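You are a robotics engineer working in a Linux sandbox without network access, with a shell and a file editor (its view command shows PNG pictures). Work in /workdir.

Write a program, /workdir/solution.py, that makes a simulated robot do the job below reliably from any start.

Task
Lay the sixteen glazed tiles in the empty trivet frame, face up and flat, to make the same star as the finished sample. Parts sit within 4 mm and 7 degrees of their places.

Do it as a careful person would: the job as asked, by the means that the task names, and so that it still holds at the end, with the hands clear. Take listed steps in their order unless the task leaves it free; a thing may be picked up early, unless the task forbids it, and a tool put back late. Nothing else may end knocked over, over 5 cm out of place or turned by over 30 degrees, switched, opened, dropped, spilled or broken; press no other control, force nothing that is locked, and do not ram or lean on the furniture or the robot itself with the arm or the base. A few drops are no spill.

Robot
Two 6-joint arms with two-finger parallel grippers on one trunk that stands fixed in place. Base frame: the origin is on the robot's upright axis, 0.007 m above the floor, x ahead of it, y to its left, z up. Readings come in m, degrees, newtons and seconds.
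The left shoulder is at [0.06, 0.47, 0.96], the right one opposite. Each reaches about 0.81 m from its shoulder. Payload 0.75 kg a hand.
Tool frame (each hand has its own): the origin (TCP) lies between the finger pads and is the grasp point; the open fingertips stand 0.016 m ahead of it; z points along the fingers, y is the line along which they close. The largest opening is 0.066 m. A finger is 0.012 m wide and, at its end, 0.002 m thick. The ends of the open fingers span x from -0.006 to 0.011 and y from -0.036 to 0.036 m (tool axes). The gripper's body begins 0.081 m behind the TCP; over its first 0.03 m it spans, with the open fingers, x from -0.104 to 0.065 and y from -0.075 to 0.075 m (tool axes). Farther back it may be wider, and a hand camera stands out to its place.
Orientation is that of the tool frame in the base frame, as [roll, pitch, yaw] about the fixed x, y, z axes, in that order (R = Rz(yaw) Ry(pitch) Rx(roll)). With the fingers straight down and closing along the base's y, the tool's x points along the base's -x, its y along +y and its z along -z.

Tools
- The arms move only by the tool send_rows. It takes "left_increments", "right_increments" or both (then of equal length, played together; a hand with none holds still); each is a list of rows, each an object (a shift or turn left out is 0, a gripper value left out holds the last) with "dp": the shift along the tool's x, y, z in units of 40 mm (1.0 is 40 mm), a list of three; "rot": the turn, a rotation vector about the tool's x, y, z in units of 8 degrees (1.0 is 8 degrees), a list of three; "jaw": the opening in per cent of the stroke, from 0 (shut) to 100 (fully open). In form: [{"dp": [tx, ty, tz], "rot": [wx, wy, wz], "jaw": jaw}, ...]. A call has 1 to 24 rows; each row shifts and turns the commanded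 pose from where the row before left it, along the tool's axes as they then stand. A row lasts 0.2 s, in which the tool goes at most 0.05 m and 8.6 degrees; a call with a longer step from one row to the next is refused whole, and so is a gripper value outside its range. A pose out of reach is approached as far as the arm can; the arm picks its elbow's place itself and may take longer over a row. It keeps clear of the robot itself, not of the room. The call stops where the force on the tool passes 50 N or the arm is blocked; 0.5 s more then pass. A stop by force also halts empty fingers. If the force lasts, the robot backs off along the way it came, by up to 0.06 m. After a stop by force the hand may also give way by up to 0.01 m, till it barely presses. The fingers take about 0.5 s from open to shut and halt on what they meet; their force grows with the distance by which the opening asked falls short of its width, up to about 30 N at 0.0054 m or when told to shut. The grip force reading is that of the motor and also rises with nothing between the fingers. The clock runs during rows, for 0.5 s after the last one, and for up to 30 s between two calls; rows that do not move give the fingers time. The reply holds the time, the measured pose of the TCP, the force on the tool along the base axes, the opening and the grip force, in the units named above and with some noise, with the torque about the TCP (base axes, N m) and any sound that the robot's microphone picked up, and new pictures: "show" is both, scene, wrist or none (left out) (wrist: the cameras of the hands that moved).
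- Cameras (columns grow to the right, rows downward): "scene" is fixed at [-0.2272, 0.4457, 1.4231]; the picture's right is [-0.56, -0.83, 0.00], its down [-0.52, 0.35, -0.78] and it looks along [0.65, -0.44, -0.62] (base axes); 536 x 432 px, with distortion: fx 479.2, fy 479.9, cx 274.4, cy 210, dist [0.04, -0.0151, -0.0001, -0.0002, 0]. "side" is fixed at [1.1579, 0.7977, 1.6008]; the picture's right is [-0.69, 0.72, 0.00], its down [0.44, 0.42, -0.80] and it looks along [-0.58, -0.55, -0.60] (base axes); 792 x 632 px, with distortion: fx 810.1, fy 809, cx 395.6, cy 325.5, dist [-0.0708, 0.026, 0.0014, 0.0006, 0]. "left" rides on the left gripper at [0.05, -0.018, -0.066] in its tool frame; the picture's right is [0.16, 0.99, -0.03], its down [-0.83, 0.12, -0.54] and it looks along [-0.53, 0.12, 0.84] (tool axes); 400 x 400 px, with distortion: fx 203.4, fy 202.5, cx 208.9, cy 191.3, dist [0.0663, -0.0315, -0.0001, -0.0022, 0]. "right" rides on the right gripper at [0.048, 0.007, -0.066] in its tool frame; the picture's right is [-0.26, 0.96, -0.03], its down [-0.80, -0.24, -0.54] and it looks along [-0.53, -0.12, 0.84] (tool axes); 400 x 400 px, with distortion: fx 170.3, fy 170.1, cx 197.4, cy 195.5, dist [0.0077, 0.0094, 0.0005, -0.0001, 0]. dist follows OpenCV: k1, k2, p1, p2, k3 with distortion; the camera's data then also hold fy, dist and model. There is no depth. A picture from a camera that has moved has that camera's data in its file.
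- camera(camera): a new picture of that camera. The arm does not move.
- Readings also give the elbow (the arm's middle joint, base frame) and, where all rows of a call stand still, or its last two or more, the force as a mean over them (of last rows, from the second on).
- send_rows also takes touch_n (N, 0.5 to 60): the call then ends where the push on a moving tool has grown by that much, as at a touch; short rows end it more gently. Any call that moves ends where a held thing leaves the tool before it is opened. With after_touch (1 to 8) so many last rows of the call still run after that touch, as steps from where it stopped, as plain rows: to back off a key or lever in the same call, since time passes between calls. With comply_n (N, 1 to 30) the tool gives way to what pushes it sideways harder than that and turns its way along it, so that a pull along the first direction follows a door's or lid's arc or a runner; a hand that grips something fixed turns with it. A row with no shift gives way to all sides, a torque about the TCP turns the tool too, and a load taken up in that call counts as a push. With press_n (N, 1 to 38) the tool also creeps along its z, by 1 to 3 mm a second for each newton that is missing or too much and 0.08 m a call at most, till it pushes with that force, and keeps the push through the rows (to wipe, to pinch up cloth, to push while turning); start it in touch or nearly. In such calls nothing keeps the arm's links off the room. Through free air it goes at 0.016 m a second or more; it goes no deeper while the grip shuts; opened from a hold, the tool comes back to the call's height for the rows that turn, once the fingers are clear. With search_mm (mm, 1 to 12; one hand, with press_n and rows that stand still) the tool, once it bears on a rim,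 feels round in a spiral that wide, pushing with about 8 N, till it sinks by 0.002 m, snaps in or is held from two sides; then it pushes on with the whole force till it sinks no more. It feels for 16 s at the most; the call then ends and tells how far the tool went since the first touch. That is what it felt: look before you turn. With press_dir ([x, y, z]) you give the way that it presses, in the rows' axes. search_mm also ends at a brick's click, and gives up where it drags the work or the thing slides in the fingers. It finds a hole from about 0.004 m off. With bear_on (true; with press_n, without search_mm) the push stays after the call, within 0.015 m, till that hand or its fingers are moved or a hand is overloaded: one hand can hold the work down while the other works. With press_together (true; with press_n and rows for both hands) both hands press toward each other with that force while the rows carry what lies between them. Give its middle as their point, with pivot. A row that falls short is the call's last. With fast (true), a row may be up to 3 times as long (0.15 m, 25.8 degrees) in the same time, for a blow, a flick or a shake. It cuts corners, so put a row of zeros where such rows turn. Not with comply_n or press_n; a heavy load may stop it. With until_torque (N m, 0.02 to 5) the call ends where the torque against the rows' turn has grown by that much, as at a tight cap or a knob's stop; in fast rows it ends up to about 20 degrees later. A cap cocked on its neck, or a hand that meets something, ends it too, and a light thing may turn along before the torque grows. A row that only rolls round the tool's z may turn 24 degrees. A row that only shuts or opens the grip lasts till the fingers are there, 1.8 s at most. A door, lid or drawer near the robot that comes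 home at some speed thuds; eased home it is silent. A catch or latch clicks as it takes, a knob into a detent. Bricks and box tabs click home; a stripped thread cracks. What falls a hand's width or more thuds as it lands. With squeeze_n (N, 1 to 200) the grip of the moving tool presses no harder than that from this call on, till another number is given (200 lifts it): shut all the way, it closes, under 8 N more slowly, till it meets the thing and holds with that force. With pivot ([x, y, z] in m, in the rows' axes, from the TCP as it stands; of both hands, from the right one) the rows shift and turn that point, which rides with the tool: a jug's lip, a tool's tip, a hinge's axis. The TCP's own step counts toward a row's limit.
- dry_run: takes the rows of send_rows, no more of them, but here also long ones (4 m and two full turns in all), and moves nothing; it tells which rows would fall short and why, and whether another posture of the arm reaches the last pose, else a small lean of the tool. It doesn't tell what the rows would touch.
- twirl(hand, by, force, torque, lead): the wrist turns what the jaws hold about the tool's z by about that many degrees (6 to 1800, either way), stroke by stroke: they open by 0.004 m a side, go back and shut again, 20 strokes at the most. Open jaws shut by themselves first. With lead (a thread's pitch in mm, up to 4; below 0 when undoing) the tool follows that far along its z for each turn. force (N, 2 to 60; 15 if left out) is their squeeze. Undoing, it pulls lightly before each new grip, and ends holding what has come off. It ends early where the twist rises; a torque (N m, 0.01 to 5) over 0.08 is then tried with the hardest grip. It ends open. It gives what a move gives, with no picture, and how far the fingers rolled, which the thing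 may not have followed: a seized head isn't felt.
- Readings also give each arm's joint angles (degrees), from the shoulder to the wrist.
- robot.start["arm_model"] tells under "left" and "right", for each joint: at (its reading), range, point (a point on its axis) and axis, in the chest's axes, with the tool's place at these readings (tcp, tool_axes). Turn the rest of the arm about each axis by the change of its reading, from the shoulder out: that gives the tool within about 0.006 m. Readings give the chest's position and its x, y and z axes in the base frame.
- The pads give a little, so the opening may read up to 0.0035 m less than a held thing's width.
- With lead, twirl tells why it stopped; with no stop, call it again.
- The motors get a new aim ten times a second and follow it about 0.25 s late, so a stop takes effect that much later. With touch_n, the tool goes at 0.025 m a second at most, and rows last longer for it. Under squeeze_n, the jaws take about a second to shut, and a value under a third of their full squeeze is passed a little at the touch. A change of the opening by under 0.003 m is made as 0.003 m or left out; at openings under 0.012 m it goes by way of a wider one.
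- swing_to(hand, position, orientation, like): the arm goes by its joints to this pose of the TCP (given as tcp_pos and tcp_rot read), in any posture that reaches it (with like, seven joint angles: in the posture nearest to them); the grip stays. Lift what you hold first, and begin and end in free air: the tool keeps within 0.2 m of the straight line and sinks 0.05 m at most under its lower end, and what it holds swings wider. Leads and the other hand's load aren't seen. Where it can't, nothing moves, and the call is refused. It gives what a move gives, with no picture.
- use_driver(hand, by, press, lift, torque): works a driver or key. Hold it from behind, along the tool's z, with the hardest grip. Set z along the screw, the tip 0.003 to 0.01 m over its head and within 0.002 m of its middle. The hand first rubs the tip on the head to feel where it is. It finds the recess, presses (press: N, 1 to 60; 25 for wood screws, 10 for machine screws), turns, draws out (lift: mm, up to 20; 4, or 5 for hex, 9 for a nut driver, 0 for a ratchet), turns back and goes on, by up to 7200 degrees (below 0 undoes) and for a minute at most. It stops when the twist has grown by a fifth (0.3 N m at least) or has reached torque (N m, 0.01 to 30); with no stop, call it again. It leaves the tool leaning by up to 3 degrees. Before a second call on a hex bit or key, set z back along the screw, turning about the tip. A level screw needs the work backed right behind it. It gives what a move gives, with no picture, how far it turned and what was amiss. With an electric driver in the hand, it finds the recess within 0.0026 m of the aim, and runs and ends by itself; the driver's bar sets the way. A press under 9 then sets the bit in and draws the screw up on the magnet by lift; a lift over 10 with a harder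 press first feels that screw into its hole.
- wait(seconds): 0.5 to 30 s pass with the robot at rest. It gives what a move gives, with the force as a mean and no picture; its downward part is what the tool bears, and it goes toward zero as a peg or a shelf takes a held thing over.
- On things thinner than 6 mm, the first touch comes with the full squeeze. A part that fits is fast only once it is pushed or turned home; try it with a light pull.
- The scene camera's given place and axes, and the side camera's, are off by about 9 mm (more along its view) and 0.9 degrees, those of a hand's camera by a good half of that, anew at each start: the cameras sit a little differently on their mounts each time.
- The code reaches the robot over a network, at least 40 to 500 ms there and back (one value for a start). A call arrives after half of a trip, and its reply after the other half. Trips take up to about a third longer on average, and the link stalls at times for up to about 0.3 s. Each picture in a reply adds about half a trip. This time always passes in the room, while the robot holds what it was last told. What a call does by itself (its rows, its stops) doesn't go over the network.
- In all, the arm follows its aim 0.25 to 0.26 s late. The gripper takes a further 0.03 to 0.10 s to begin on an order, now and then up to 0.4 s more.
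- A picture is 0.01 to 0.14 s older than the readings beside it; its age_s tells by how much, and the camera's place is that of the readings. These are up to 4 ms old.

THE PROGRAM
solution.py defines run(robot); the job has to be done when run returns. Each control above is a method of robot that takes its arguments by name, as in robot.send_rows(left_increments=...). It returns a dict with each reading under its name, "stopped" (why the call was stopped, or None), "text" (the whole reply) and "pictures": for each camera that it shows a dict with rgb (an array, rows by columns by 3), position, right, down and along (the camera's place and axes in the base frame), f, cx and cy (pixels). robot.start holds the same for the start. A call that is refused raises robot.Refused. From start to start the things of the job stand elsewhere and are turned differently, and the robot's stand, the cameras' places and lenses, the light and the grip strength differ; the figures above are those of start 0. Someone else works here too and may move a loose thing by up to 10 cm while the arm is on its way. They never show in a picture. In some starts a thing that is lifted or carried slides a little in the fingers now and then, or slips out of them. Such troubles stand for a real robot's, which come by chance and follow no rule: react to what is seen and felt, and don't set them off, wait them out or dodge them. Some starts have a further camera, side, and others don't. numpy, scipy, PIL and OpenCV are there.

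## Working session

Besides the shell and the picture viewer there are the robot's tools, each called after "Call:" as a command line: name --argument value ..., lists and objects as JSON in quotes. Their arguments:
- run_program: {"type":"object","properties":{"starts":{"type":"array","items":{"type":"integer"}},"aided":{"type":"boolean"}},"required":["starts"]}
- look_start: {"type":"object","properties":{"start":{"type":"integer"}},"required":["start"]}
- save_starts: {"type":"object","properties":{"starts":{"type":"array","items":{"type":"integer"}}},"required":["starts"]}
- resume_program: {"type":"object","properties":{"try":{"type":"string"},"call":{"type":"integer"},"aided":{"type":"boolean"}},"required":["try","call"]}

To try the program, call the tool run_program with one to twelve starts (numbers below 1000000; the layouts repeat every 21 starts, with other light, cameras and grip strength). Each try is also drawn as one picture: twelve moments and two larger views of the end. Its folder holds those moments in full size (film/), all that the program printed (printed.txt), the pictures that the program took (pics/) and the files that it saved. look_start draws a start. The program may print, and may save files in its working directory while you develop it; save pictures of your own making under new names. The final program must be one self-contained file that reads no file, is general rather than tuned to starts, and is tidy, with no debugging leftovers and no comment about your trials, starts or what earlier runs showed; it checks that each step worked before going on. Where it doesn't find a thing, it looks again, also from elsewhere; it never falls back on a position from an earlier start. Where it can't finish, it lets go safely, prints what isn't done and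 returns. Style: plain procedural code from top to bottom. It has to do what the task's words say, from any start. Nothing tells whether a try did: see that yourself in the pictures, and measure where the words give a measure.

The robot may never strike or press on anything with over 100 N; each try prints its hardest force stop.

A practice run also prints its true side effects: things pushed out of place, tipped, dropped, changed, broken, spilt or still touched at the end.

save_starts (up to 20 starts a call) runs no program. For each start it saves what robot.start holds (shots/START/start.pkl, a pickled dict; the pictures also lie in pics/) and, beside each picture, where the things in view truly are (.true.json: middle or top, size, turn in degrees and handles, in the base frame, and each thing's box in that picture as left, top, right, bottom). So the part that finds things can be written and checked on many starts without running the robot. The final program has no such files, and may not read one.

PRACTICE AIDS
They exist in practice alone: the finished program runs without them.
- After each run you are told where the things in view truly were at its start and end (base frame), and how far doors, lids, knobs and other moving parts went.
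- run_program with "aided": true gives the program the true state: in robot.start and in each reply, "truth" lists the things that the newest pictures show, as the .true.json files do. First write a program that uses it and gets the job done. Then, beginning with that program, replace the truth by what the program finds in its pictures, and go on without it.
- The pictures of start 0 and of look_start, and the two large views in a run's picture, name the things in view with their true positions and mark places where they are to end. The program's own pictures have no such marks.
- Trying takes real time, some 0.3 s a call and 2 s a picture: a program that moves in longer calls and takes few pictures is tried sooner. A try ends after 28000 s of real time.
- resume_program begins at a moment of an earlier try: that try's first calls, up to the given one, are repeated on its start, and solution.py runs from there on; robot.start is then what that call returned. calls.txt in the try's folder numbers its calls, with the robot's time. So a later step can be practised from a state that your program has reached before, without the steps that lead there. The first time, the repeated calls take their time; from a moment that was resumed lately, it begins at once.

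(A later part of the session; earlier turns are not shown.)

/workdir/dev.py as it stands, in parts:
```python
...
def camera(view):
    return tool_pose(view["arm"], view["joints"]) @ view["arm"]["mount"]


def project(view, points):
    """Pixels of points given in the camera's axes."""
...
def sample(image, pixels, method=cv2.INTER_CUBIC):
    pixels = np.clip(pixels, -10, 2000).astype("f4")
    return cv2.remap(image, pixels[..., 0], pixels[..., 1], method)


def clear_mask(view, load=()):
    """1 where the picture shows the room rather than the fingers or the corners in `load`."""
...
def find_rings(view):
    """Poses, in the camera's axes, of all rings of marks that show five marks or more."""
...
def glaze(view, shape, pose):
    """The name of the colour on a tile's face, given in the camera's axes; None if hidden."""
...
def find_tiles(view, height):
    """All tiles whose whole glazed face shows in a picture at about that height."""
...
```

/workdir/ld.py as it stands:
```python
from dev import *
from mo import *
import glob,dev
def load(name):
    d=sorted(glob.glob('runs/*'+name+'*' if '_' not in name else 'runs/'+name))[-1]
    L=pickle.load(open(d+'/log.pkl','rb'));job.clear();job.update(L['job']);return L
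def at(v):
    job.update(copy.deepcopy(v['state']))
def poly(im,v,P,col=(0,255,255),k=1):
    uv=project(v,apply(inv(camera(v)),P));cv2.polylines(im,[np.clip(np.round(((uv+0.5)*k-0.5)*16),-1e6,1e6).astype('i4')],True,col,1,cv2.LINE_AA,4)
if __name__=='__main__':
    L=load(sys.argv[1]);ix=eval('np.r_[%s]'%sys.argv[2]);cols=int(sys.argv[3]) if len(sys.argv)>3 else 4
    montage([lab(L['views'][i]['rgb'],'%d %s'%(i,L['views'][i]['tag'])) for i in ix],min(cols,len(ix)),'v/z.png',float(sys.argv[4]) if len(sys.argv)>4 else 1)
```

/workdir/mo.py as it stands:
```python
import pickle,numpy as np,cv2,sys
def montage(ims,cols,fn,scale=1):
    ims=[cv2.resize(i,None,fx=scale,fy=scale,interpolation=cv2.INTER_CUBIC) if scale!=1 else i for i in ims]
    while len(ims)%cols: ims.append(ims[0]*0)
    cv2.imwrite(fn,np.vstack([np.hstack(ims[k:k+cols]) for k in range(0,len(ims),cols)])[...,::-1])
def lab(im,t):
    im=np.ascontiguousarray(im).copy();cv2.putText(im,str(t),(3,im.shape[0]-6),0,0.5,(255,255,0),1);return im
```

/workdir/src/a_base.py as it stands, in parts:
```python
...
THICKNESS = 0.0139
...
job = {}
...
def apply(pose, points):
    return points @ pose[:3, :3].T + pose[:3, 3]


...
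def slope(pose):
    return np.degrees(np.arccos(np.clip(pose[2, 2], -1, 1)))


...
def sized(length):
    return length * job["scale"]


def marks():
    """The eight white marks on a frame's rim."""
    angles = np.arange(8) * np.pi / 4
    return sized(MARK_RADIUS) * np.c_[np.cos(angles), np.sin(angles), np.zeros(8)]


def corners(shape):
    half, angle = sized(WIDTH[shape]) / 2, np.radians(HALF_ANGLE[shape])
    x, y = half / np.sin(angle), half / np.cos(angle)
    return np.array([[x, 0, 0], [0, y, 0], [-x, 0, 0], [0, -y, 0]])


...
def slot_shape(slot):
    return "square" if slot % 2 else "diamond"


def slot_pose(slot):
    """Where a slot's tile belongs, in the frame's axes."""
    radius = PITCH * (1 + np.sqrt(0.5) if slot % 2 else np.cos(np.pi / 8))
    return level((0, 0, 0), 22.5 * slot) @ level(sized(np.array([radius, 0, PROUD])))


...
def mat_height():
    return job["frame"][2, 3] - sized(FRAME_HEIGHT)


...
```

Call:
run_program --starts '[105,106,107,108,111,113,114,115,119,121,123,125]' --aided true

```text
start 105: the program ran to its end; ended at 137 s after 119 calls; force stops 0; side effects: none; picture: runs/019_start105/film.png
truly, at the start (base frame, m): empty trivet frame middle [0.482, 0.092, 0.752], turned -60.0 degrees; green square tile middle [0.466, -0.146, 0.75], turned -53.0 degrees; red square tile middle [0.357, 0.239, 0.75], turned -15.0 degrees; green square tile middle [0.407, 0.366, 0.75], turned -129.0 degrees; yellow square tile middle [0.533, -0.065, 0.75], turned 134.0 degrees; green square tile middle [0.609, -0.058, 0.75], turned 145.0 degrees; red square tile middle [0.502, 0.377, 0.75], turned -64.0 degrees; green square tile middle [0.399, -0.181, 0.75], turned 45.0 degrees; yellow square tile middle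 [0.606, 0.372, 0.75], turned -39.0 degrees; blue diamond tile middle [0.428, 0.263, 0.75], turned -94.0 degrees; white diamond tile middle [0.543, -0.136, 0.75], turned -129.0 degrees; blue diamond tile middle [0.605, -0.146, 0.75], turned 77.0 degrees; white diamond tile middle [0.445, -0.081, 0.75], turned 142.0 degrees; blue diamond tile middle [0.34, 0.36, 0.75], turned 86.0 degrees; white diamond tile middle [0.577, 0.298, 0.75], turned -19.0 degrees; blue diamond tile middle [0.539, 0.257, 0.75], turned 170.0 degrees
truly, at the end (base frame, m): empty trivet frame middle [0.482, 0.092, 0.752], turned -60.0 degrees; green square tile middle [0.466, -0.146, 0.75], turned -53.0 degrees; red square tile middle [0.357, 0.239, 0.75], turned -15.0 degrees; green square tile middle [0.407, 0.366, 0.75], turned -129.0 degrees; yellow square tile middle [0.533, -0.065, 0.75], turned 134.0 degrees; green square tile middle [0.609, -0.058, 0.75], turned 145.0 degrees; red square tile middle [0.502, 0.377, 0.75], turned -64.0 degrees; green square tile middle [0.399, -0.181, 0.75], turned 45.0 degrees; yellow square tile middle [0.606, 0.372, 0.75], turned -39.0 degrees; blue diamond tile middle [0.428, 0.263, 0.75], turned -94.0 degrees; white diamond tile middle [0.543, -0.136, 0.75], turned -129.0 degrees; blue diamond tile middle [0.605, -0.146, 0.75], turned 77.0 degrees; white diamond tile middle [0.445, -0.081, 0.75], turned 142.0 degrees; blue diamond tile middle [0.34, 0.36, 0.75], turned 86.0 degrees; white diamond tile middle [0.577, 0.298, 0.75], turned -19.0 degrees; blue diamond tile middle [0.539, 0.257, 0.75], turned 170.0 degrees
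[2, 2, 4, 4, 4] Counter() wrbgwybgwrbgwybg
real 140 s, cpu 9 s, 23 views

start 106: the program ran to its end; ended at 153 s after 119 calls; force stops 0; side effects: none; picture: runs/019_start106/film.png
truly, at the start (base frame, m): empty trivet frame middle [0.469, 0.09, 0.755], turned -52.0 degrees; green square tile middle [0.536, -0.074, 0.753], turned -146.0 degrees; red square tile middle [0.374, 0.242, 0.753], turned 9.0 degrees; green square tile middle [0.542, 0.367, 0.753], turned -51.0 degrees; yellow square tile middle [0.611, 0.343, 0.753], turned 180.0 degrees; green square tile middle [0.608, -0.096, 0.753], turned 24.0 degrees; red square tile middle [0.466, 0.334, 0.753], turned 35.0 degrees; green square tile middle [0.379, -0.164, 0.753], turned -6.0 degrees; yellow square tile middle [0.471, -0.168, 0.753], turned -3.0 degrees; blue diamond tile middle [0.456, 0.265, 0.753], turned -147.0 degrees; white diamond tile middle [0.642, 0.255, 0.753], turned -88.0 degrees; blue diamond tile middle [0.553, 0.281, 0.753], turned -100.0 degrees; white diamond tile middle [0.466, -0.1, 0.753], turned 136.0 degrees; blue diamond tile middle [0.53, -0.159, 0.753], turned 90.0 degrees; white diamond tile middle [0.4, 0.353, 0.753], turned -146.0 degrees; blue diamond tile middle [0.636, -0.169, 0.753], turned 62.0 degrees
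truly, at the end (base frame, m): empty trivet frame middle [0.469, 0.09, 0.755], turned -52.0 degrees; green square tile middle [0.536, -0.074, 0.753], turned -146.0 degrees; red square tile middle [0.374, 0.242, 0.753], turned 9.0 degrees; green square tile middle [0.542, 0.367, 0.753], turned -51.0 degrees; yellow square tile middle [0.611, 0.343, 0.753], turned 180.0 degrees; green square tile middle [0.608, -0.096, 0.753], turned 24.0 degrees; red square tile middle [0.466, 0.334, 0.753], turned 35.0 degrees; green square tile middle [0.379, -0.164, 0.753], turned -6.0 degrees; yellow square tile middle [0.471, -0.168, 0.753], turned -3.0 degrees; blue diamond tile middle [0.456, 0.265, 0.753], turned -147.0 degrees; white diamond tile middle [0.642, 0.255, 0.753], turned -88.0 degrees; blue diamond tile middle [0.553, 0.281, 0.753], turned -100.0 degrees; white diamond tile middle [0.466, -0.1, 0.753], turned 136.0 degrees; blue diamond tile middle [0.53, -0.159, 0.753], turned 90.0 degrees; white diamond tile middle [0.4, 0.353, 0.753], turned -146.0 degrees; blue diamond tile middle [0.636, -0.169, 0.753], turned 62.0 degrees
[2, 2, 4, 4, 4] Counter() wrbgwybgwrbgwybg
real 155 s, cpu 8 s, 23 views

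start 107: the program ran to its end; ended at 137 s after 120 calls; force stops 0; side effects: none; picture: runs/019_start107/film.png
truly, at the start (base frame, m): empty trivet frame middle [0.511, -0.013, 0.757], turned -71.0 degrees; green square tile middle [0.6, -0.164, 0.754], turned -156.0 degrees; red square tile middle [0.668, 0.301, 0.754], turned 173.0 degrees; green square tile middle [0.421, 0.192, 0.754], turned -53.0 degrees; yellow square tile middle [0.485, 0.256, 0.754], turned -38.0 degrees; green square tile middle [0.416, -0.284, 0.754], turned -89.0 degrees; red square tile middle [0.485, -0.254, 0.754], turned -30.0 degrees; green square tile middle [0.584, 0.28, 0.754], turned 133.0 degrees; yellow square tile middle [0.662, -0.2, 0.754], turned 45.0 degrees; blue diamond tile middle [0.506, 0.172, 0.754], turned 72.0 degrees; white diamond tile middle [0.571, -0.254, 0.754], turned -120.0 degrees; blue diamond tile middle [0.681, 0.17, 0.754], turned -102.0 degrees; white diamond tile middle [0.649, -0.268, 0.754], turned 117.0 degrees; blue diamond tile middle [0.519, -0.187, 0.754], turned -170.0 degrees; white diamond tile middle [0.402, 0.288, 0.754], turned -135.0 degrees; blue diamond tile middle [0.4, -0.177, 0.754], turned 13.0 degrees
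truly, at the end (base frame, m): empty trivet frame middle [0.511, -0.013, 0.757], turned -71.0 degrees; green square tile middle [0.6, -0.164, 0.754], turned -156.0 degrees; red square tile middle [0.668, 0.301, 0.754], turned 173.0 degrees; green square tile middle [0.421, 0.192, 0.754], turned -53.0 degrees; yellow square tile middle [0.485, 0.256, 0.754], turned -38.0 degrees; green square tile middle [0.416, -0.284, 0.754], turned -89.0 degrees; red square tile middle [0.485, -0.254, 0.754], turned -30.0 degrees; green square tile middle [0.584, 0.28, 0.754], turned 133.0 degrees; yellow square tile middle [0.662, -0.2, 0.754], turned 45.0 degrees; blue diamond tile middle [0.506, 0.172, 0.754], turned 72.0 degrees; white diamond tile middle [0.571, -0.254, 0.754], turned -120.0 degrees; blue diamond tile middle [0.681, 0.17, 0.754], turned -102.0 degrees; white diamond tile middle [0.649, -0.268, 0.754], turned 117.0 degrees; blue diamond tile middle [0.519, -0.187, 0.754], turned -170.0 degrees; white diamond tile middle [0.402, 0.288, 0.754], turned -135.0 degrees; blue diamond tile middle [0.4, -0.177, 0.754], turned 13.0 degrees
[2, 2, 4, 4, 4] Counter() bgwybgwrbgwybgwr
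real 143 s, cpu 9 s, 23 views

start 108: the program ran to its end; ended at 129 s after 120 calls; force stops 0; side effects: none; picture: runs/019_start108/film.png
truly, at the start (base frame, m): empty trivet frame middle [0.454, -0.057, 0.754], turned -68.0 degrees; green square tile middle [0.644, 0.2, 0.752], turned -149.0 degrees; red square tile middle [0.507, -0.26, 0.752], turned 56.0 degrees; green square tile middle [0.568, 0.217, 0.752], turned 179.0 degrees; yellow square tile middle [0.487, 0.203, 0.752], turned -55.0 degrees; green square tile middle [0.58, -0.242, 0.752], turned -89.0 degrees; red square tile middle [0.371, 0.126, 0.752], turned -138.0 degrees; green square tile middle [0.311, -0.297, 0.752], turned 33.0 degrees; yellow square tile middle [0.387, -0.315, 0.752], turned 148.0 degrees; blue diamond tile middle [0.46, 0.1, 0.752], turned -175.0 degrees; white diamond tile middle [0.488, -0.343, 0.752], turned 70.0 degrees; blue diamond tile middle [0.342, -0.236, 0.752], turned 141.0 degrees; white diamond tile middle [0.562, 0.089, 0.752], turned 1.0 degrees; blue diamond tile middle [0.572, -0.325, 0.752], turned -155.0 degrees; white diamond tile middle [0.398, 0.247, 0.752], turned -44.0 degrees; blue diamond tile middle [0.429, -0.216, 0.752], turned -165.0 degrees
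truly, at the end (base frame, m): empty trivet frame middle [0.454, -0.057, 0.754], turned -68.0 degrees; green square tile middle [0.644, 0.2, 0.752], turned -149.0 degrees; red square tile middle [0.507, -0.26, 0.752], turned 56.0 degrees; green square tile middle [0.568, 0.217, 0.752], turned 179.0 degrees; yellow square tile middle [0.487, 0.203, 0.752], turned -55.0 degrees; green square tile middle [0.58, -0.242, 0.752], turned -89.0 degrees; red square tile middle [0.371, 0.126, 0.752], turned -138.0 degrees; green square tile middle [0.311, -0.297, 0.752], turned 33.0 degrees; yellow square tile middle [0.387, -0.315, 0.752], turned 148.0 degrees; blue diamond tile middle [0.46, 0.1, 0.752], turned -175.0 degrees; white diamond tile middle [0.488, -0.343, 0.752], turned 70.0 degrees; blue diamond tile middle [0.342, -0.236, 0.752], turned 141.0 degrees; white diamond tile middle [0.562, 0.089, 0.752], turned 1.0 degrees; blue diamond tile middle [0.572, -0.325, 0.752], turned -155.0 degrees; white diamond tile middle [0.398, 0.247, 0.752], turned -44.0 degrees; blue diamond tile middle [0.429, -0.216, 0.752], turned -165.0 degrees
[2, 2, 4, 4, 4] Counter() bgwybgwrbgwybgwr
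real 135 s, cpu 7 s, 23 views

start 111: the program ran to its end; ended at 177 s after 120 calls; force stops 0; side effects: none; picture: runs/019_start111/film.png
truly, at the start (base frame, m): empty trivet frame middle [0.5, -0.029, 0.767], turned -78.0 degrees; green square tile middle [0.449, 0.172, 0.765], turned 25.0 degrees; red square tile middle [0.464, -0.3, 0.765], turned 105.0 degrees; green square tile middle [0.598, 0.214, 0.765], turned 38.0 degrees; yellow square tile middle [0.566, -0.192, 0.765], turned -61.0 degrees; green square tile middle [0.649, -0.223, 0.765], turned -121.0 degrees; red square tile middle [0.541, 0.241, 0.765], turned 128.0 degrees; green square tile middle [0.376, -0.288, 0.765], turned -152.0 degrees; yellow square tile middle [0.693, 0.203, 0.765], turned -39.0 degrees; blue diamond tile middle [0.497, -0.197, 0.765], turned 94.0 degrees; white diamond tile middle [0.683, 0.104, 0.765], turned 151.0 degrees; blue diamond tile middle [0.423, -0.169, 0.765], turned -68.0 degrees; white diamond tile middle [0.524, 0.166, 0.765], turned -73.0 degrees; blue diamond tile middle [0.609, -0.311, 0.765], turned -152.0 degrees; white diamond tile middle [0.478, 0.236, 0.765], turned 140.0 degrees; blue diamond tile middle [0.525, -0.285, 0.765], turned 126.0 degrees
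truly, at the end (base frame, m): empty trivet frame middle [0.5, -0.029, 0.767], turned -78.0 degrees; green square tile middle [0.449, 0.172, 0.765], turned 25.0 degrees; red square tile middle [0.464, -0.3, 0.765], turned 105.0 degrees; green square tile middle [0.598, 0.214, 0.765], turned 38.0 degrees; yellow square tile middle [0.566, -0.192, 0.765], turned -61.0 degrees; green square tile middle [0.649, -0.223, 0.765], turned -121.0 degrees; red square tile middle [0.541, 0.241, 0.765], turned 128.0 degrees; green square tile middle [0.376, -0.288, 0.765], turned -152.0 degrees; yellow square tile middle [0.693, 0.203, 0.765], turned -39.0 degrees; blue diamond tile middle [0.497, -0.197, 0.765], turned 94.0 degrees; white diamond tile middle [0.683, 0.104, 0.765], turned 151.0 degrees; blue diamond tile middle [0.423, -0.169, 0.765], turned -68.0 degrees; white diamond tile middle [0.524, 0.166, 0.765], turned -73.0 degrees; blue diamond tile middle [0.609, -0.311, 0.765], turned -152.0 degrees; white diamond tile middle [0.478, 0.236, 0.765], turned 140.0 degrees; blue diamond tile middle [0.525, -0.285, 0.765], turned 126.0 degrees
[1, 2, 2, 4, 7] Counter({('diamond', 'white'): 3}) bgwybgwrbgwybgwr
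real 169 s, cpu 8 s, 23 views

start 113: the program ran to its end; ended at 164 s after 121 calls; force stops 0; side effects: none; picture: runs/019_start113/film.png
truly, at the start (base frame, m): empty trivet frame middle [0.502, 0.09, 0.754], turned -53.0 degrees; green square tile middle [0.461, -0.168, 0.752], turned -115.0 degrees; red square tile middle [0.609, 0.36, 0.752], turned -133.0 degrees; green square tile middle [0.542, 0.327, 0.752], turned -159.0 degrees; yellow square tile middle [0.364, 0.249, 0.752], turned -62.0 degrees; green square tile middle [0.53, -0.081, 0.752], turned 55.0 degrees; red square tile middle [0.644, -0.076, 0.752], turned -155.0 degrees; green square tile middle [0.384, -0.189, 0.752], turned 94.0 degrees; yellow square tile middle [0.462, 0.335, 0.752], turned 145.0 degrees; blue diamond tile middle [0.448, 0.261, 0.752], turned 44.0 degrees; white diamond tile middle [0.539, 0.269, 0.752], turned 130.0 degrees; blue diamond tile middle [0.37, -0.089, 0.752], turned -63.0 degrees; white diamond tile middle [0.457, -0.097, 0.752], turned 100.0 degrees; blue diamond tile middle [0.567, -0.178, 0.752], turned 118.0 degrees; white diamond tile middle [0.378, 0.346, 0.752], turned 91.0 degrees; blue diamond tile middle [0.64, -0.197, 0.752], turned -60.0 degrees
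truly, at the end (base frame, m): empty trivet frame middle [0.502, 0.09, 0.754], turned -53.0 degrees; green square tile middle [0.461, -0.168, 0.752], turned -115.0 degrees; red square tile middle [0.609, 0.36, 0.752], turned -133.0 degrees; green square tile middle [0.542, 0.327, 0.752], turned -159.0 degrees; yellow square tile middle [0.364, 0.249, 0.752], turned -62.0 degrees; green square tile middle [0.53, -0.081, 0.752], turned 55.0 degrees; red square tile middle [0.644, -0.076, 0.752], turned -155.0 degrees; green square tile middle [0.384, -0.189, 0.752], turned 94.0 degrees; yellow square tile middle [0.462, 0.335, 0.752], turned 145.0 degrees; blue diamond tile middle [0.448, 0.261, 0.752], turned 44.0 degrees; white diamond tile middle [0.539, 0.269, 0.752], turned 130.0 degrees; blue diamond tile middle [0.37, -0.089, 0.752], turned -63.0 degrees; white diamond tile middle [0.457, -0.097, 0.752], turned 100.0 degrees; blue diamond tile middle [0.567, -0.178, 0.752], turned 118.0 degrees; white diamond tile middle [0.378, 0.346, 0.752], turned 91.0 degrees; blue diamond tile middle [0.64, -0.197, 0.752], turned -60.0 degrees
[2, 2, 4, 4, 4] Counter({('square', 'red'): 2}) wrbgwrbgwrbgwrbg
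real 159 s, cpu 7 s, 23 views

start 114: the program ran to its end; ended at 159 s after 119 calls; force stops 0; side effects: none; picture: runs/019_start114/film.png
truly, at the start (base frame, m): empty trivet frame middle [0.47, -0.037, 0.761], turned -86.0 degrees; green square tile middle [0.597, -0.223, 0.759], turned 64.0 degrees; red square tile middle [0.33, -0.291, 0.759], turned 138.0 degrees; green square tile middle [0.542, 0.223, 0.759], turned -149.0 degrees; yellow square tile middle [0.532, -0.194, 0.759], turned -144.0 degrees; green square tile middle [0.422, -0.302, 0.759], turned -35.0 degrees; red square tile middle [0.707, 0.194, 0.759], turned 180.0 degrees; green square tile middle [0.439, 0.173, 0.759], turned 79.0 degrees; yellow square tile middle [0.625, 0.199, 0.759], turned -161.0 degrees; blue diamond tile middle [0.579, 0.119, 0.759], turned 47.0 degrees; white diamond tile middle [0.649, 0.107, 0.759], turned -78.0 degrees; blue diamond tile middle [0.501, -0.314, 0.759], turned 141.0 degrees; white diamond tile middle [0.458, -0.203, 0.759], turned 11.0 degrees; blue diamond tile middle [0.558, -0.308, 0.759], turned 153.0 degrees; white diamond tile middle [0.492, 0.141, 0.759], turned -102.0 degrees; blue diamond tile middle [0.461, 0.224, 0.759], turned 152.0 degrees
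truly, at the end (base frame, m): empty trivet frame middle [0.47, -0.037, 0.761], turned -86.0 degrees; green square tile middle [0.597, -0.223, 0.759], turned 64.0 degrees; red square tile middle [0.33, -0.291, 0.759], turned 138.0 degrees; green square tile middle [0.542, 0.223, 0.759], turned -149.0 degrees; yellow square tile middle [0.532, -0.194, 0.759], turned -144.0 degrees; green square tile middle [0.422, -0.302, 0.759], turned -35.0 degrees; red square tile middle [0.707, 0.194, 0.759], turned 180.0 degrees; green square tile middle [0.439, 0.173, 0.759], turned 79.0 degrees; yellow square tile middle [0.625, 0.199, 0.759], turned -161.0 degrees; blue diamond tile middle [0.579, 0.119, 0.759], turned 47.0 degrees; white diamond tile middle [0.649, 0.107, 0.759], turned -78.0 degrees; blue diamond tile middle [0.501, -0.314, 0.759], turned 141.0 degrees; white diamond tile middle [0.458, -0.203, 0.759], turned 11.0 degrees; blue diamond tile middle [0.558, -0.308, 0.759], turned 153.0 degrees; white diamond tile middle [0.492, 0.141, 0.759], turned -102.0 degrees; blue diamond tile middle [0.461, 0.224, 0.759], turned 152.0 degrees
[1, 2, 4, 4, 4] Counter({('square', 'red'): 1}) bgwybgwrbgwybgwr
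real 155 s, cpu 7 s, 23 views

start 115: the program ran to its end; ended at 125 s after 120 calls; force stops 0; side effects: none; picture: runs/019_start115/film.png
truly, at the start (base frame, m): empty trivet frame middle [0.498, -0.009, 0.749], turned -84.0 degrees; green square tile middle [0.512, 0.231, 0.747], turned 45.0 degrees; red square tile middle [0.459, -0.296, 0.747], turned -136.0 degrees; green square tile middle [0.438, 0.145, 0.747], turned 71.0 degrees; yellow square tile middle [0.369, -0.295, 0.747], turned -26.0 degrees; green square tile middle [0.63, -0.203, 0.747], turned 145.0 degrees; red square tile middle [0.563, -0.219, 0.747], turned -156.0 degrees; green square tile middle [0.705, 0.226, 0.747], turned -130.0 degrees; yellow square tile middle [0.625, 0.235, 0.747], turned -60.0 degrees; blue diamond tile middle [0.502, 0.17, 0.747], turned -148.0 degrees; white diamond tile middle [0.556, -0.289, 0.747], turned 120.0 degrees; blue diamond tile middle [0.386, -0.178, 0.747], turned 41.0 degrees; white diamond tile middle [0.501, -0.18, 0.747], turned 142.0 degrees; blue diamond tile middle [0.645, -0.323, 0.747], turned 140.0 degrees; white diamond tile middle [0.429, 0.267, 0.747], turned -114.0 degrees; blue diamond tile middle [0.592, 0.141, 0.747], turned 115.0 degrees
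truly, at the end (base frame, m): empty trivet frame middle [0.498, -0.009, 0.749], turned -84.0 degrees; green square tile middle [0.512, 0.231, 0.747], turned 45.0 degrees; red square tile middle [0.459, -0.296, 0.747], turned -136.0 degrees; green square tile middle [0.438, 0.145, 0.747], turned 71.0 degrees; yellow square tile middle [0.369, -0.295, 0.747], turned -26.0 degrees; green square tile middle [0.63, -0.203, 0.747], turned 145.0 degrees; red square tile middle [0.563, -0.219, 0.747], turned -156.0 degrees; green square tile middle [0.705, 0.226, 0.747], turned -130.0 degrees; yellow square tile middle [0.625, 0.235, 0.747], turned -60.0 degrees; blue diamond tile middle [0.502, 0.17, 0.747], turned -148.0 degrees; white diamond tile middle [0.556, -0.289, 0.747], turned 120.0 degrees; blue diamond tile middle [0.386, -0.178, 0.747], turned 41.0 degrees; white diamond tile middle [0.501, -0.18, 0.747], turned 142.0 degrees; blue diamond tile middle [0.645, -0.323, 0.747], turned 140.0 degrees; white diamond tile middle [0.429, 0.267, 0.747], turned -114.0 degrees; blue diamond tile middle [0.592, 0.141, 0.747], turned 115.0 degrees
[1, 2, 4, 4, 4] Counter({('square', 'yellow'): 1}) bgwybgwrbgwybgwr
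real 135 s, cpu 8 s, 23 views

start 119: the program ran to its end; ended at 168 s after 119 calls; force stops 0; side effects: none; picture: runs/019_start119/film.png
truly, at the start (base frame, m): empty trivet frame middle [0.515, 0.012, 0.761], turned -82.0 degrees; green square tile middle [0.532, -0.176, 0.759], turned -98.0 degrees; red square tile middle [0.703, 0.234, 0.759], turned -105.0 degrees; green square tile middle [0.569, 0.26, 0.759], turned -66.0 degrees; yellow square tile middle [0.409, -0.253, 0.759], turned -37.0 degrees; green square tile middle [0.61, -0.174, 0.759], turned -135.0 degrees; red square tile middle [0.459, 0.19, 0.759], turned 157.0 degrees; green square tile middle [0.335, -0.238, 0.759], turned 57.0 degrees; yellow square tile middle [0.637, 0.252, 0.759], turned 130.0 degrees; blue diamond tile middle [0.37, -0.153, 0.759], turned 60.0 degrees; white diamond tile middle [0.614, 0.197, 0.759], turned -15.0 degrees; blue diamond tile middle [0.488, 0.285, 0.759], turned 156.0 degrees; white diamond tile middle [0.519, 0.187, 0.759], turned 111.0 degrees; blue diamond tile middle [0.59, -0.301, 0.759], turned 52.0 degrees; white diamond tile middle [0.459, -0.181, 0.759], turned -16.0 degrees; blue diamond tile middle [0.519, -0.256, 0.759], turned -94.0 degrees
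truly, at the end (base frame, m): empty trivet frame middle [0.515, 0.012, 0.761], turned -82.0 degrees; green square tile middle [0.532, -0.176, 0.759], turned -98.0 degrees; red square tile middle [0.703, 0.234, 0.759], turned -105.0 degrees; green square tile middle [0.569, 0.26, 0.759], turned -66.0 degrees; yellow square tile middle [0.409, -0.253, 0.759], turned -37.0 degrees; green square tile middle [0.61, -0.174, 0.759], turned -135.0 degrees; red square tile middle [0.459, 0.19, 0.759], turned 157.0 degrees; green square tile middle [0.335, -0.238, 0.759], turned 57.0 degrees; yellow square tile middle [0.637, 0.252, 0.759], turned 130.0 degrees; blue diamond tile middle [0.37, -0.153, 0.759], turned 60.0 degrees; white diamond tile middle [0.614, 0.197, 0.759], turned -15.0 degrees; blue diamond tile middle [0.488, 0.285, 0.759], turned 156.0 degrees; white diamond tile middle [0.519, 0.187, 0.759], turned 111.0 degrees; blue diamond tile middle [0.59, -0.301, 0.759], turned 52.0 degrees; white diamond tile middle [0.459, -0.181, 0.759], turned -16.0 degrees; blue diamond tile middle [0.519, -0.256, 0.759], turned -94.0 degrees
[2, 2, 4, 4, 4] Counter() bgwybgwrbgwybgwr
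real 166 s, cpu 7 s, 23 views

start 121: the program ran to its end; ended at 121 s after 118 calls; force stops 0; side effects: none; picture: runs/019_start121/film.png
truly, at the start (base frame, m): empty trivet frame middle [0.526, 0.007, 0.752], turned -72.0 degrees; green square tile middle [0.581, 0.314, 0.75], turned -119.0 degrees; red square tile middle [0.649, -0.163, 0.75], turned -73.0 degrees; green square tile middle [0.44, 0.198, 0.75], turned -67.0 degrees; yellow square tile middle [0.501, 0.289, 0.75], turned -134.0 degrees; green square tile middle [0.663, 0.288, 0.75], turned -41.0 degrees; red square tile middle [0.568, -0.154, 0.75], turned 162.0 degrees; green square tile middle [0.493, -0.259, 0.75], turned -128.0 degrees; yellow square tile middle [0.414, -0.218, 0.75], turned 87.0 degrees; blue diamond tile middle [0.42, 0.292, 0.75], turned 69.0 degrees; white diamond tile middle [0.585, -0.22, 0.75], turned -133.0 degrees; blue diamond tile middle [0.664, 0.216, 0.75], turned 138.0 degrees; white diamond tile middle [0.482, -0.152, 0.75], turned 111.0 degrees; blue diamond tile middle [0.678, -0.248, 0.75], turned 132.0 degrees; white diamond tile middle [0.509, 0.195, 0.75], turned 56.0 degrees; blue diamond tile middle [0.411, -0.129, 0.75], turned 142.0 degrees
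truly, at the end (base frame, m): empty trivet frame middle [0.526, 0.007, 0.752], turned -72.0 degrees; green square tile middle [0.581, 0.314, 0.75], turned -119.0 degrees; red square tile middle [0.649, -0.163, 0.75], turned -73.0 degrees; green square tile middle [0.44, 0.198, 0.75], turned -67.0 degrees; yellow square tile middle [0.501, 0.289, 0.75], turned -134.0 degrees; green square tile middle [0.663, 0.288, 0.75], turned -41.0 degrees; red square tile middle [0.568, -0.154, 0.75], turned 162.0 degrees; green square tile middle [0.493, -0.259, 0.75], turned -128.0 degrees; yellow square tile middle [0.414, -0.218, 0.75], turned 87.0 degrees; blue diamond tile middle [0.42, 0.292, 0.75], turned 69.0 degrees; white diamond tile middle [0.585, -0.22, 0.75], turned -133.0 degrees; blue diamond tile middle [0.664, 0.216, 0.75], turned 138.0 degrees; white diamond tile middle [0.482, -0.152, 0.75], turned 111.0 degrees; blue diamond tile middle [0.678, -0.248, 0.75], turned 132.0 degrees; white diamond tile middle [0.509, 0.195, 0.75], turned 56.0 degrees; blue diamond tile middle [0.411, -0.129, 0.75], turned 142.0 degrees
[2, 2, 4, 4, 4] Counter() bgwybgwrbgwybgwr
real 123 s, cpu 8 s, 23 views

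start 123: the program ran to its end; ended at 152 s after 122 calls; force stops 0; side effects: none; picture: runs/019_start123/film.png
truly, at the start (base frame, m): empty trivet frame middle [0.469, -0.046, 0.75], turned -65.0 degrees; green square tile middle [0.673, 0.18, 0.748], turned -164.0 degrees; red square tile middle [0.341, -0.275, 0.748], turned -34.0 degrees; green square tile middle [0.507, -0.221, 0.748], turned 84.0 degrees; yellow square tile middle [0.42, -0.298, 0.748], turned -48.0 degrees; green square tile middle [0.584, -0.253, 0.748], turned 151.0 degrees; red square tile middle [0.398, 0.137, 0.748], turned 63.0 degrees; green square tile middle [0.613, 0.19, 0.748], turned 108.0 degrees; yellow square tile middle [0.496, 0.229, 0.748], turned 64.0 degrees; blue diamond tile middle [0.41, -0.235, 0.748], turned 41.0 degrees; white diamond tile middle [0.563, 0.135, 0.748], turned 28.0 degrees; blue diamond tile middle [0.654, 0.079, 0.748], turned 109.0 degrees; white diamond tile middle [0.483, 0.13, 0.748], turned -49.0 degrees; blue diamond tile middle [0.572, -0.326, 0.748], turned -17.0 degrees; white diamond tile middle [0.441, 0.222, 0.748], turned 107.0 degrees; blue diamond tile middle [0.491, -0.298, 0.748], turned 39.0 degrees
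truly, at the end (base frame, m): empty trivet frame middle [0.469, -0.046, 0.75], turned -65.0 degrees; green square tile middle [0.673, 0.18, 0.748], turned -164.0 degrees; red square tile middle [0.341, -0.275, 0.748], turned -34.0 degrees; green square tile middle [0.507, -0.221, 0.748], turned 84.0 degrees; yellow square tile middle [0.42, -0.298, 0.748], turned -48.0 degrees; green square tile middle [0.584, -0.253, 0.748], turned 151.0 degrees; red square tile middle [0.398, 0.137, 0.748], turned 63.0 degrees; green square tile middle [0.613, 0.19, 0.748], turned 108.0 degrees; yellow square tile middle [0.496, 0.229, 0.748], turned 64.0 degrees; blue diamond tile middle [0.41, -0.235, 0.748], turned 41.0 degrees; white diamond tile middle [0.563, 0.135, 0.748], turned 28.0 degrees; blue diamond tile middle [0.654, 0.079, 0.748], turned 109.0 degrees; white diamond tile middle [0.483, 0.13, 0.748], turned -49.0 degrees; blue diamond tile middle [0.572, -0.326, 0.748], turned -17.0 degrees; white diamond tile middle [0.441, 0.222, 0.748], turned 107.0 degrees; blue diamond tile middle [0.491, -0.298, 0.748], turned 39.0 degrees
[2, 2, 3, 4, 4] Counter({('square', 'green'): 1}) wrbgwybgwrbgwybg
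real 151 s, cpu 8 s, 23 views

start 125: the program ran to its end; ended at 162 s after 120 calls; force stops 0; side effects: none; picture: runs/019_start125/film.png
truly, at the start (base frame, m): empty trivet frame middle [0.462, 0.011, 0.764], turned -63.0 degrees; green square tile middle [0.615, 0.303, 0.763], turned -172.0 degrees; red square tile middle [0.369, 0.193, 0.763], turned -101.0 degrees; green square tile middle [0.438, -0.246, 0.763], turned -4.0 degrees; yellow square tile middle [0.537, -0.183, 0.763], turned -79.0 degrees; green square tile middle [0.623, -0.175, 0.763], turned 121.0 degrees; red square tile middle [0.549, 0.287, 0.763], turned 10.0 degrees; green square tile middle [0.448, 0.326, 0.763], turned -52.0 degrees; yellow square tile middle [0.35, -0.229, 0.763], turned 111.0 degrees; blue diamond tile middle [0.44, 0.223, 0.763], turned 159.0 degrees; white diamond tile middle [0.62, -0.236, 0.763], turned -22.0 degrees; blue diamond tile middle [0.608, 0.225, 0.763], turned 138.0 degrees; white diamond tile middle [0.532, 0.228, 0.763], turned -27.0 degrees; blue diamond tile middle [0.549, -0.238, 0.763], turned 148.0 degrees; white diamond tile middle [0.366, 0.312, 0.763], turned 113.0 degrees; blue diamond tile middle [0.444, -0.159, 0.763], turned -59.0 degrees
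truly, at the end (base frame, m): empty trivet frame middle [0.462, 0.011, 0.764], turned -63.0 degrees; green square tile middle [0.615, 0.303, 0.763], turned -172.0 degrees; red square tile middle [0.369, 0.193, 0.763], turned -101.0 degrees; green square tile middle [0.438, -0.246, 0.763], turned -4.0 degrees; yellow square tile middle [0.537, -0.183, 0.763], turned -79.0 degrees; green square tile middle [0.623, -0.175, 0.763], turned 121.0 degrees; red square tile middle [0.549, 0.287, 0.763], turned 10.0 degrees; green square tile middle [0.448, 0.326, 0.763], turned -52.0 degrees; yellow square tile middle [0.35, -0.229, 0.763], turned 111.0 degrees; blue diamond tile middle [0.44, 0.223, 0.763], turned 159.0 degrees; white diamond tile middle [0.62, -0.236, 0.763], turned -22.0 degrees; blue diamond tile middle [0.608, 0.225, 0.763], turned 138.0 degrees; white diamond tile middle [0.532, 0.228, 0.763], turned -27.0 degrees; blue diamond tile middle [0.549, -0.238, 0.763], turned 148.0 degrees; white diamond tile middle [0.366, 0.312, 0.763], turned 113.0 degrees; blue diamond tile middle [0.444, -0.159, 0.763], turned -59.0 degrees
[1, 2, 4, 4, 4] Counter({('square', 'yellow'): 1}) wrbgwybgwrbgwybg
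real 156 s, cpu 6 s, 23 views
```

```bash
cd /workdir && cat > t38.py <<'E'
from ld import *
out=[]
def raw(view,shape,pose):
    a, b = np.mgrid[-0.35:0.35:9j, -0.35:0.35:9j].reshape(2, -1, 1);o=corners(shape)
    px=project(view, apply(pose, (a + b) * o[0] + (a - b) * o[1]))[None];seen = sample(clear_mask(view), px, cv2.INTER_NEAREST) > 0
    return sample(view['rgb'],px)[seen] if seen.mean()>.5 else None
for r in sorted(glob.glob('runs/019*')):
    L=load(r[5:]);tr=L['start']['truth'];tr=tr['things'] if isinstance(tr,dict) else tr
    fr=tr[0];d=job['frame'][:2,3]-np.array(fr['centre'][:2])
    ref={}
    for a in job['arms']:
        K=[]
        for v in L['views'][:21]:
            if v['arm']['name']==a['name']:
                px=project(v,apply(inv(camera(v))@job['frame'],marks()))[None];seen=sample(clear_mask(v),px,cv2.INTER_NEAREST)>0;K+=list(sample(cv2.blur(v['rgb'],(3,3)),px)[seen])
        ref[a['name']]=dict(mat=a['grey']**(1/2.2)*255,mark=np.median(K,0))
    for i,v in enumerate(L['views']):
        if i<21:
            for t in find_tiles(v,mat_height()+sized(THICKNESS)):
                c=min(tr[1:],key=lambda x:norm(np.array(x['centre'][:2])+d-t['pose'][:2,3]));e=norm(np.array(c['centre'][:2])+d-t['pose'][:2,3])
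                name=c['name'].split()[0] if e<.02 else '?'
                out.append(dict(run=r[14:],i=i,arm=v['arm']['name'],true=name,got=t['colour'],shape=t['shape'],px=raw(v,t['shape'],inv(camera(v))@t['pose']),hsv=t['hsv'],pos=t['pose'][:2,3],sup=t['support'],**ref[v['arm']['name']]))
        else:
            for ring in find_rings(v):
                if slope(camera(v)@ring)>16:
                    P=[raw(v,slot_shape(s),ring@slot_pose(s)) for s in range(16)]
                    if any(p is None for p in P): continue
                    M=np.array([np.median(p,0) for p in P])
                    y=1+2*np.argmax(M[1::2,0]+M[1::2,1]-M[1::2,2]);pat=np.roll('yellow blue green white red blue green white'.split()*2,y)
                    for s in range(16):
                        g=glaze(v,slot_shape(s),ring@slot_pose(s))
                        out.append(dict(run=r[14:],i=i,arm=v['arm']['name'],true=pat[s],got=g,shape=slot_shape(s),px=P[s],hsv=job['hsv'],**ref[v['arm']['name']]))
pickle.dump(out,open('col.pkl','wb'))
for run in sorted({o['run'] for o in out}):
  for arm in ('left','right'):
    O=[o for o in out if o['run']==run and o['arm']==arm];m,k=O[0]['mat'],O[0]['mark']
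    s=''
    for c in ('red','yellow','green','blue','white'):
        H=np.array([o['hsv'] for o in O if o['true']==c])
        if len(H)==0: s+=' | -';continue
        h=(H[:,0]+60)%360-60
        s+=' | %s %.0f..%.0f s%.2f-%.2f'%(c[0],h.min(),h.max(),H[:,1].min(),H[:,1].max())
    print(run,arm[0],m.astype(int),k.astype(int),s)
print(Counter((o['run'],o['true'],o['got'],o['shape']) for o in out if o['true']!=o['got'] and (o['true'],o['got'],o['shape'])!=('?','white','diamond')))
E
OMP_NUM_THREADS=1 python3 t38.py
```

```text
105 l [112  98  81] [215 203 157]  | r 3..7 s0.89-1.00 | y 35..41 s0.71-1.00 | g 131..153 s0.62-0.96 | b 230..237 s0.72-0.97 | w 81..180 s0.01-0.21
105 r [114  98  76] [211 191 141]  | r 2..4 s1.00-1.00 | y 32..44 s0.84-1.00 | g 132..156 s0.60-0.98 | b 233..237 s0.79-0.98 | w 76..181 s0.13-0.28
106 l [115  99  92] [220 191 169]  | r 7..11 s0.76-1.00 | y 39..41 s0.63-1.00 | g 150..174 s0.45-0.93 | b 234..239 s0.64-0.91 | w 61..210 s0.05-0.18
106 r [112 108  95] [215 199 169]  | r 4..6 s0.97-1.00 | y 31..33 s0.65-1.00 | g 143..173 s0.51-0.95 | b 234..237 s0.70-0.95 | w -17..237 s0.04-0.20
107 l [139 110  94] [254 231 217]  | r -16..9 s0.65-1.00 | y 29..35 s0.65-1.00 | g 143..180 s0.44-0.94 | b 224..238 s0.59-0.91 | w 65..180 s0.01-0.11
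107 r [136 120  99] [255 241 220]  | r -8..8 s0.65-1.00 | y 25..37 s0.43-1.00 | g 149..181 s0.46-0.92 | b 230..239 s0.58-0.91 | w 45..180 s0.00-0.20
108 l [157 126 114] [255 235 197]  | r -12..13 s0.35-0.99 | y 31..43 s0.66-0.99 | g 137..153 s0.58-0.89 | b 223..235 s0.64-0.92 | w 80..180 s0.00-0.16
108 r [145 129 105] [229 223 168]  | r -3..7 s0.65-1.00 | y 32..43 s0.53-1.00 | g 139..151 s0.69-0.98 | b 227..238 s0.61-0.96 | w 96..198 s0.14-0.27
111 l [142 118  95] [246 235 212]  | r 2..9 s0.75-0.99 | y 33..40 s0.49-0.96 | g 153..179 s0.58-0.90 | b 232..237 s0.72-0.85 | w 196..220 s0.16-0.36
111 r [129 110  83] [219 210 175]  | r -8..5 s0.73-0.99 | y 30..35 s0.54-1.00 | g 136..168 s0.61-0.94 | b 231..236 s0.75-0.96 | w 208..218 s0.17-0.34
113 l [151 134 110] [255 241 218]  | r -0..5 s0.77-0.97 | y 22..37 s0.71-1.00 | g 129..181 s0.51-0.91 | b 233..237 s0.65-0.93 | w -53..297 s0.00-0.23
113 r [164 143 113] [255 242 210]  | r 1..6 s0.85-0.97 | y 24..40 s0.86-1.00 | g 133..183 s0.48-0.93 | b 235..236 s0.74-0.94 | w -40..180 s0.00-0.15
114 l [120 110  78] [227 207 159]  | r 6..8 s0.90-0.99 | y 33..36 s0.72-0.99 | g 144..172 s0.64-0.90 | b 236..239 s0.78-0.93 | w 180..284 s0.01-0.16
114 r [150 121 104] [243 198 181]  | r -2..5 s0.59-0.97 | y 31..44 s0.60-0.99 | g 135..163 s0.65-0.91 | b 233..236 s0.78-0.92 | w 180..268 s0.00-0.07
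115 l [128 115 108] [238 228 207]  | r -1..5 s0.72-0.92 | y 32..36 s0.80-0.96 | g 138..156 s0.63-0.98 | b 212..233 s0.49-0.94 | w 127..184 s0.01-0.15
115 r [124 101  86] [218 194 161]  | r 0..7 s0.71-0.99 | y 35..40 s0.93-1.00 | g 143..151 s0.78-0.96 | b 231..236 s0.81-0.96 | w 140..186 s0.01-0.23
119 l [151 144 119] [253 247 201]  | r -16..3 s0.64-0.97 | y 26..34 s0.56-1.00 | g 137..172 s0.47-0.90 | b 223..235 s0.41-0.90 | w 25..278 s0.00-0.11
119 r [143 128 108] [240 217 181]  | r -3..4 s0.91-0.99 | y 26..29 s0.67-1.00 | g 137..166 s0.50-0.95 | b 231..236 s0.69-0.96 | w 0..223 s0.01-0.12
121 l [114  89  85] [225 190 169]  | r -7..9 s0.65-1.00 | y 28..40 s0.55-1.00 | g 140..153 s0.73-0.96 | b 228..237 s0.80-0.97 | w 104..208 s0.01-0.26
121 r [143 122 114] [250 236 205]  | r -14..7 s0.68-1.00 | y 32..41 s0.42-1.00 | g 137..148 s0.71-0.96 | b 221..235 s0.71-0.97 | w 108..180 s0.00-0.19
123 l [134 108  89] [254 215 187]  | r -50..1 s0.40-0.91 | y 29..30 s0.47-0.96 | g 136..181 s0.43-0.83 | b 228..236 s0.61-0.85 | w 180..247 s0.00-0.17
123 r [132 115  86] [249 220 173]  | r -12..4 s0.68-0.99 | y 28..28 s0.85-1.00 | g 133..178 s0.52-0.95 | b 231..237 s0.61-0.94 | w 180..288 s0.01-0.16
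125 l [160 130 102] [247 220 179]  | r 5..8 s0.72-0.97 | y 39..52 s0.24-0.91 | g 143..165 s0.60-0.84 | b 229..235 s0.66-0.92 | w 180..200 s0.05-0.28
125 r [161 136 120] [238 221 197]  | r 5..6 s0.92-0.95 | y 37..45 s0.52-0.95 | g 137..162 s0.58-0.90 | b 223..233 s0.60-0.92 | w 165..180 s0.05-0.14
Counter({('111', 'white', 'blue', 'diamond'): 13, ('111', '?', 'blue', 'diamond'): 9, ('113', np.str_('yellow'), 'red', 'square'): 4, ('125', 'yellow', 'white', 'square'): 1})
```

```bash
cd /workdir && cat > t39.py <<'E'
from ld import *
O=pickle.load(open('col.pkl','rb'))
im=np.full((520,1040,3),255,'u1');C=dict(red=(255,0,0),yellow=(230,170,0),green=(0,160,0),blue=(0,0,255),white=(0,0,0));C['?']=(120,120,120)
for o in O:
    h,s,v=o['hsv'];lo=v*(1-s)
    cv2.circle(im,(int(10+500*s),int(510-100*lo)),2 if o['i']<21 else 4,C[o['true']],1)
    a=np.radians(h);cv2.circle(im,(int(780+250*s*np.cos(a)),int(260-250*s*np.sin(a))),2 if o['i']<21 else 4,C[o['true']],1)
for k in range(6): cv2.line(im,(10+100*k,0),(10+100*k,520),(200,200,200));cv2.line(im,(0,510-100*k),(520,510-100*k),(200,200,200))
from PIL import Image;Image.fromarray(im).save('v/z.png')
for run,col in (('114','red'),('115','yellow'),('123','green'),('125','yellow')):
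    print(run,[(o['i'],o['pos'].round(2).tolist(),round(o['sup'],2)) for o in O if o['run']==run and o['true']==col and o['i']<21])
print(Counter((o['run'],o['shape']) for o in O if o['true']=='?'))
E
python3 t39.py
```

```text
114 [(0, [0.71, 0.2], np.float64(1.0)), (16, [0.33, -0.29], np.float64(0.96)), (19, [0.33, -0.29], np.float64(0.99)), (20, [0.33, -0.29], np.float64(1.0))]
115 [(0, [0.62, 0.24], np.float64(0.95)), (9, [0.63, 0.24], np.float64(1.0)), (11, [0.62, 0.24], np.float64(0.96)), (12, [0.62, 0.24], np.float64(0.98))]
123 [(0, [0.61, 0.19], np.float64(1.0)), (0, [0.58, -0.26], np.float64(1.0)), (0, [0.5, -0.22], np.float64(1.0)), (1, [0.5, -0.22], np.float64(1.0)), (1, [0.58, -0.26], np.float64(1.0)), (2, [0.5, -0.22], np.float64(1.0)), (7, [0.5, -0.22], np.float64(1.0)), (9, [0.61, 0.19], np.float64(1.0)), (11, [0.58, -0.26], np.float64(1.0)), (11, [0.5, -0.22], np.float64(1.0)), (11, [0.61, 0.19], np.float64(1.0)), (14, [0.58, -0.26], np.float64(1.0)), (14, [0.5, -0.22], np.float64(1.0)), (15, [0.5, -0.22], np.float64(1.0)), (15, [0.58, -0.26], np.float64(0.99)), (18, [0.58, -0.26], np.float64(1.0)), (18, [0.5, -0.22], np.float64(1.0)), (19, [0.58, -0.26], np.float64(1.0)), (19, [0.5, -0.22], np.float64(1.0)), (20, [0.5, -0.22], np.float64(1.0))]
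125 [(0, [0.35, -0.23], np.float64(1.0)), (15, [0.54, -0.18], np.float64(0.98)), (18, [0.54, -0.18], np.float64(1.0)), (19, [0.54, -0.18], np.float64(0.92))]
Counter({('107', 'diamond'): 12, ('111', 'diamond'): 11, ('123', 'diamond'): 11, ('106', 'diamond'): 10, ('121', 'diamond'): 8, ('105', 'diamond'): 7, ('125', 'diamond'): 7, ('114', 'diamond'): 6, ('108', 'diamond'): 5, ('113', 'diamond'): 5, ('115', 'diamond'): 5, ('119', 'diamond'): 2})
```

View /workdir/v/z.png

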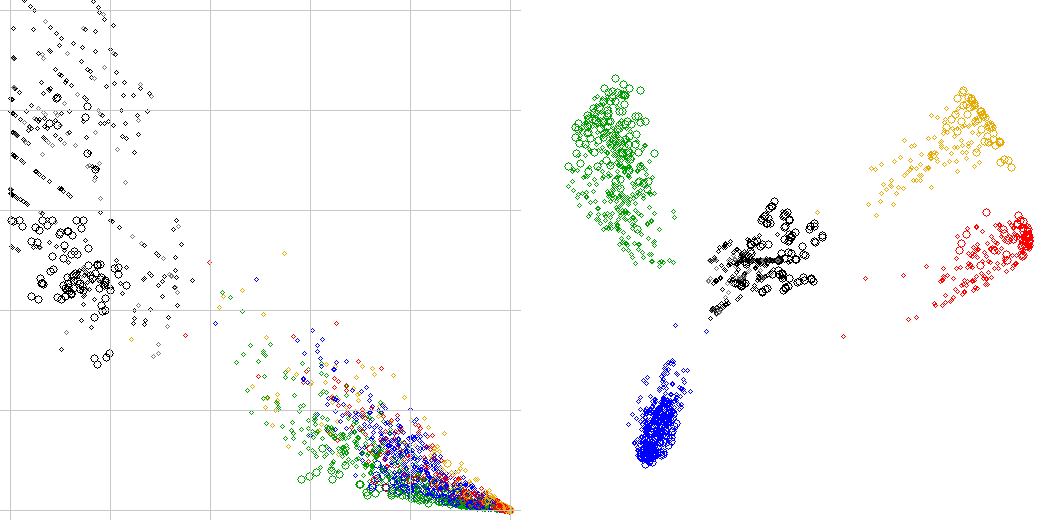

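```bash
cd /workdir && cat > t40.py <<'E'
from ld import *
rows=[]
for run,p in (('114',(.707,.194)),('115',(.369,-.295)),('123',(.673,.18)),('125',(.35,-.229))):
    L=load('019_start'+run);tr=L['start']['truth'];tr=tr['things'] if isinstance(tr,dict) else tr
    d=job['frame'][:2,3]-np.array(tr[0]['centre'][:2]);P=np.r_[p+d,mat_height()+.014];ims=[]
    for i,v in enumerate(L['views'][:21]):
        q=apply(inv(camera(v)),P);u=project(v,q)
        if q[2]>0 and 5<u.min() and u.max()<395 and clear_mask(v)[int(u[1]),int(u[0])]:
            ims.append(lab(cv2.resize(cv2.getRectSubPix(v['rgb'],(72,72),tuple(map(float,u))),None,fx=2,fy=2),str(i)))
    rows+=(ims+[np.zeros((144,144,3),'u1')]*9)[:9]
montage(rows,9,'v/z.png',1)
E
python3 t40.py
```

```text
(no output)
```

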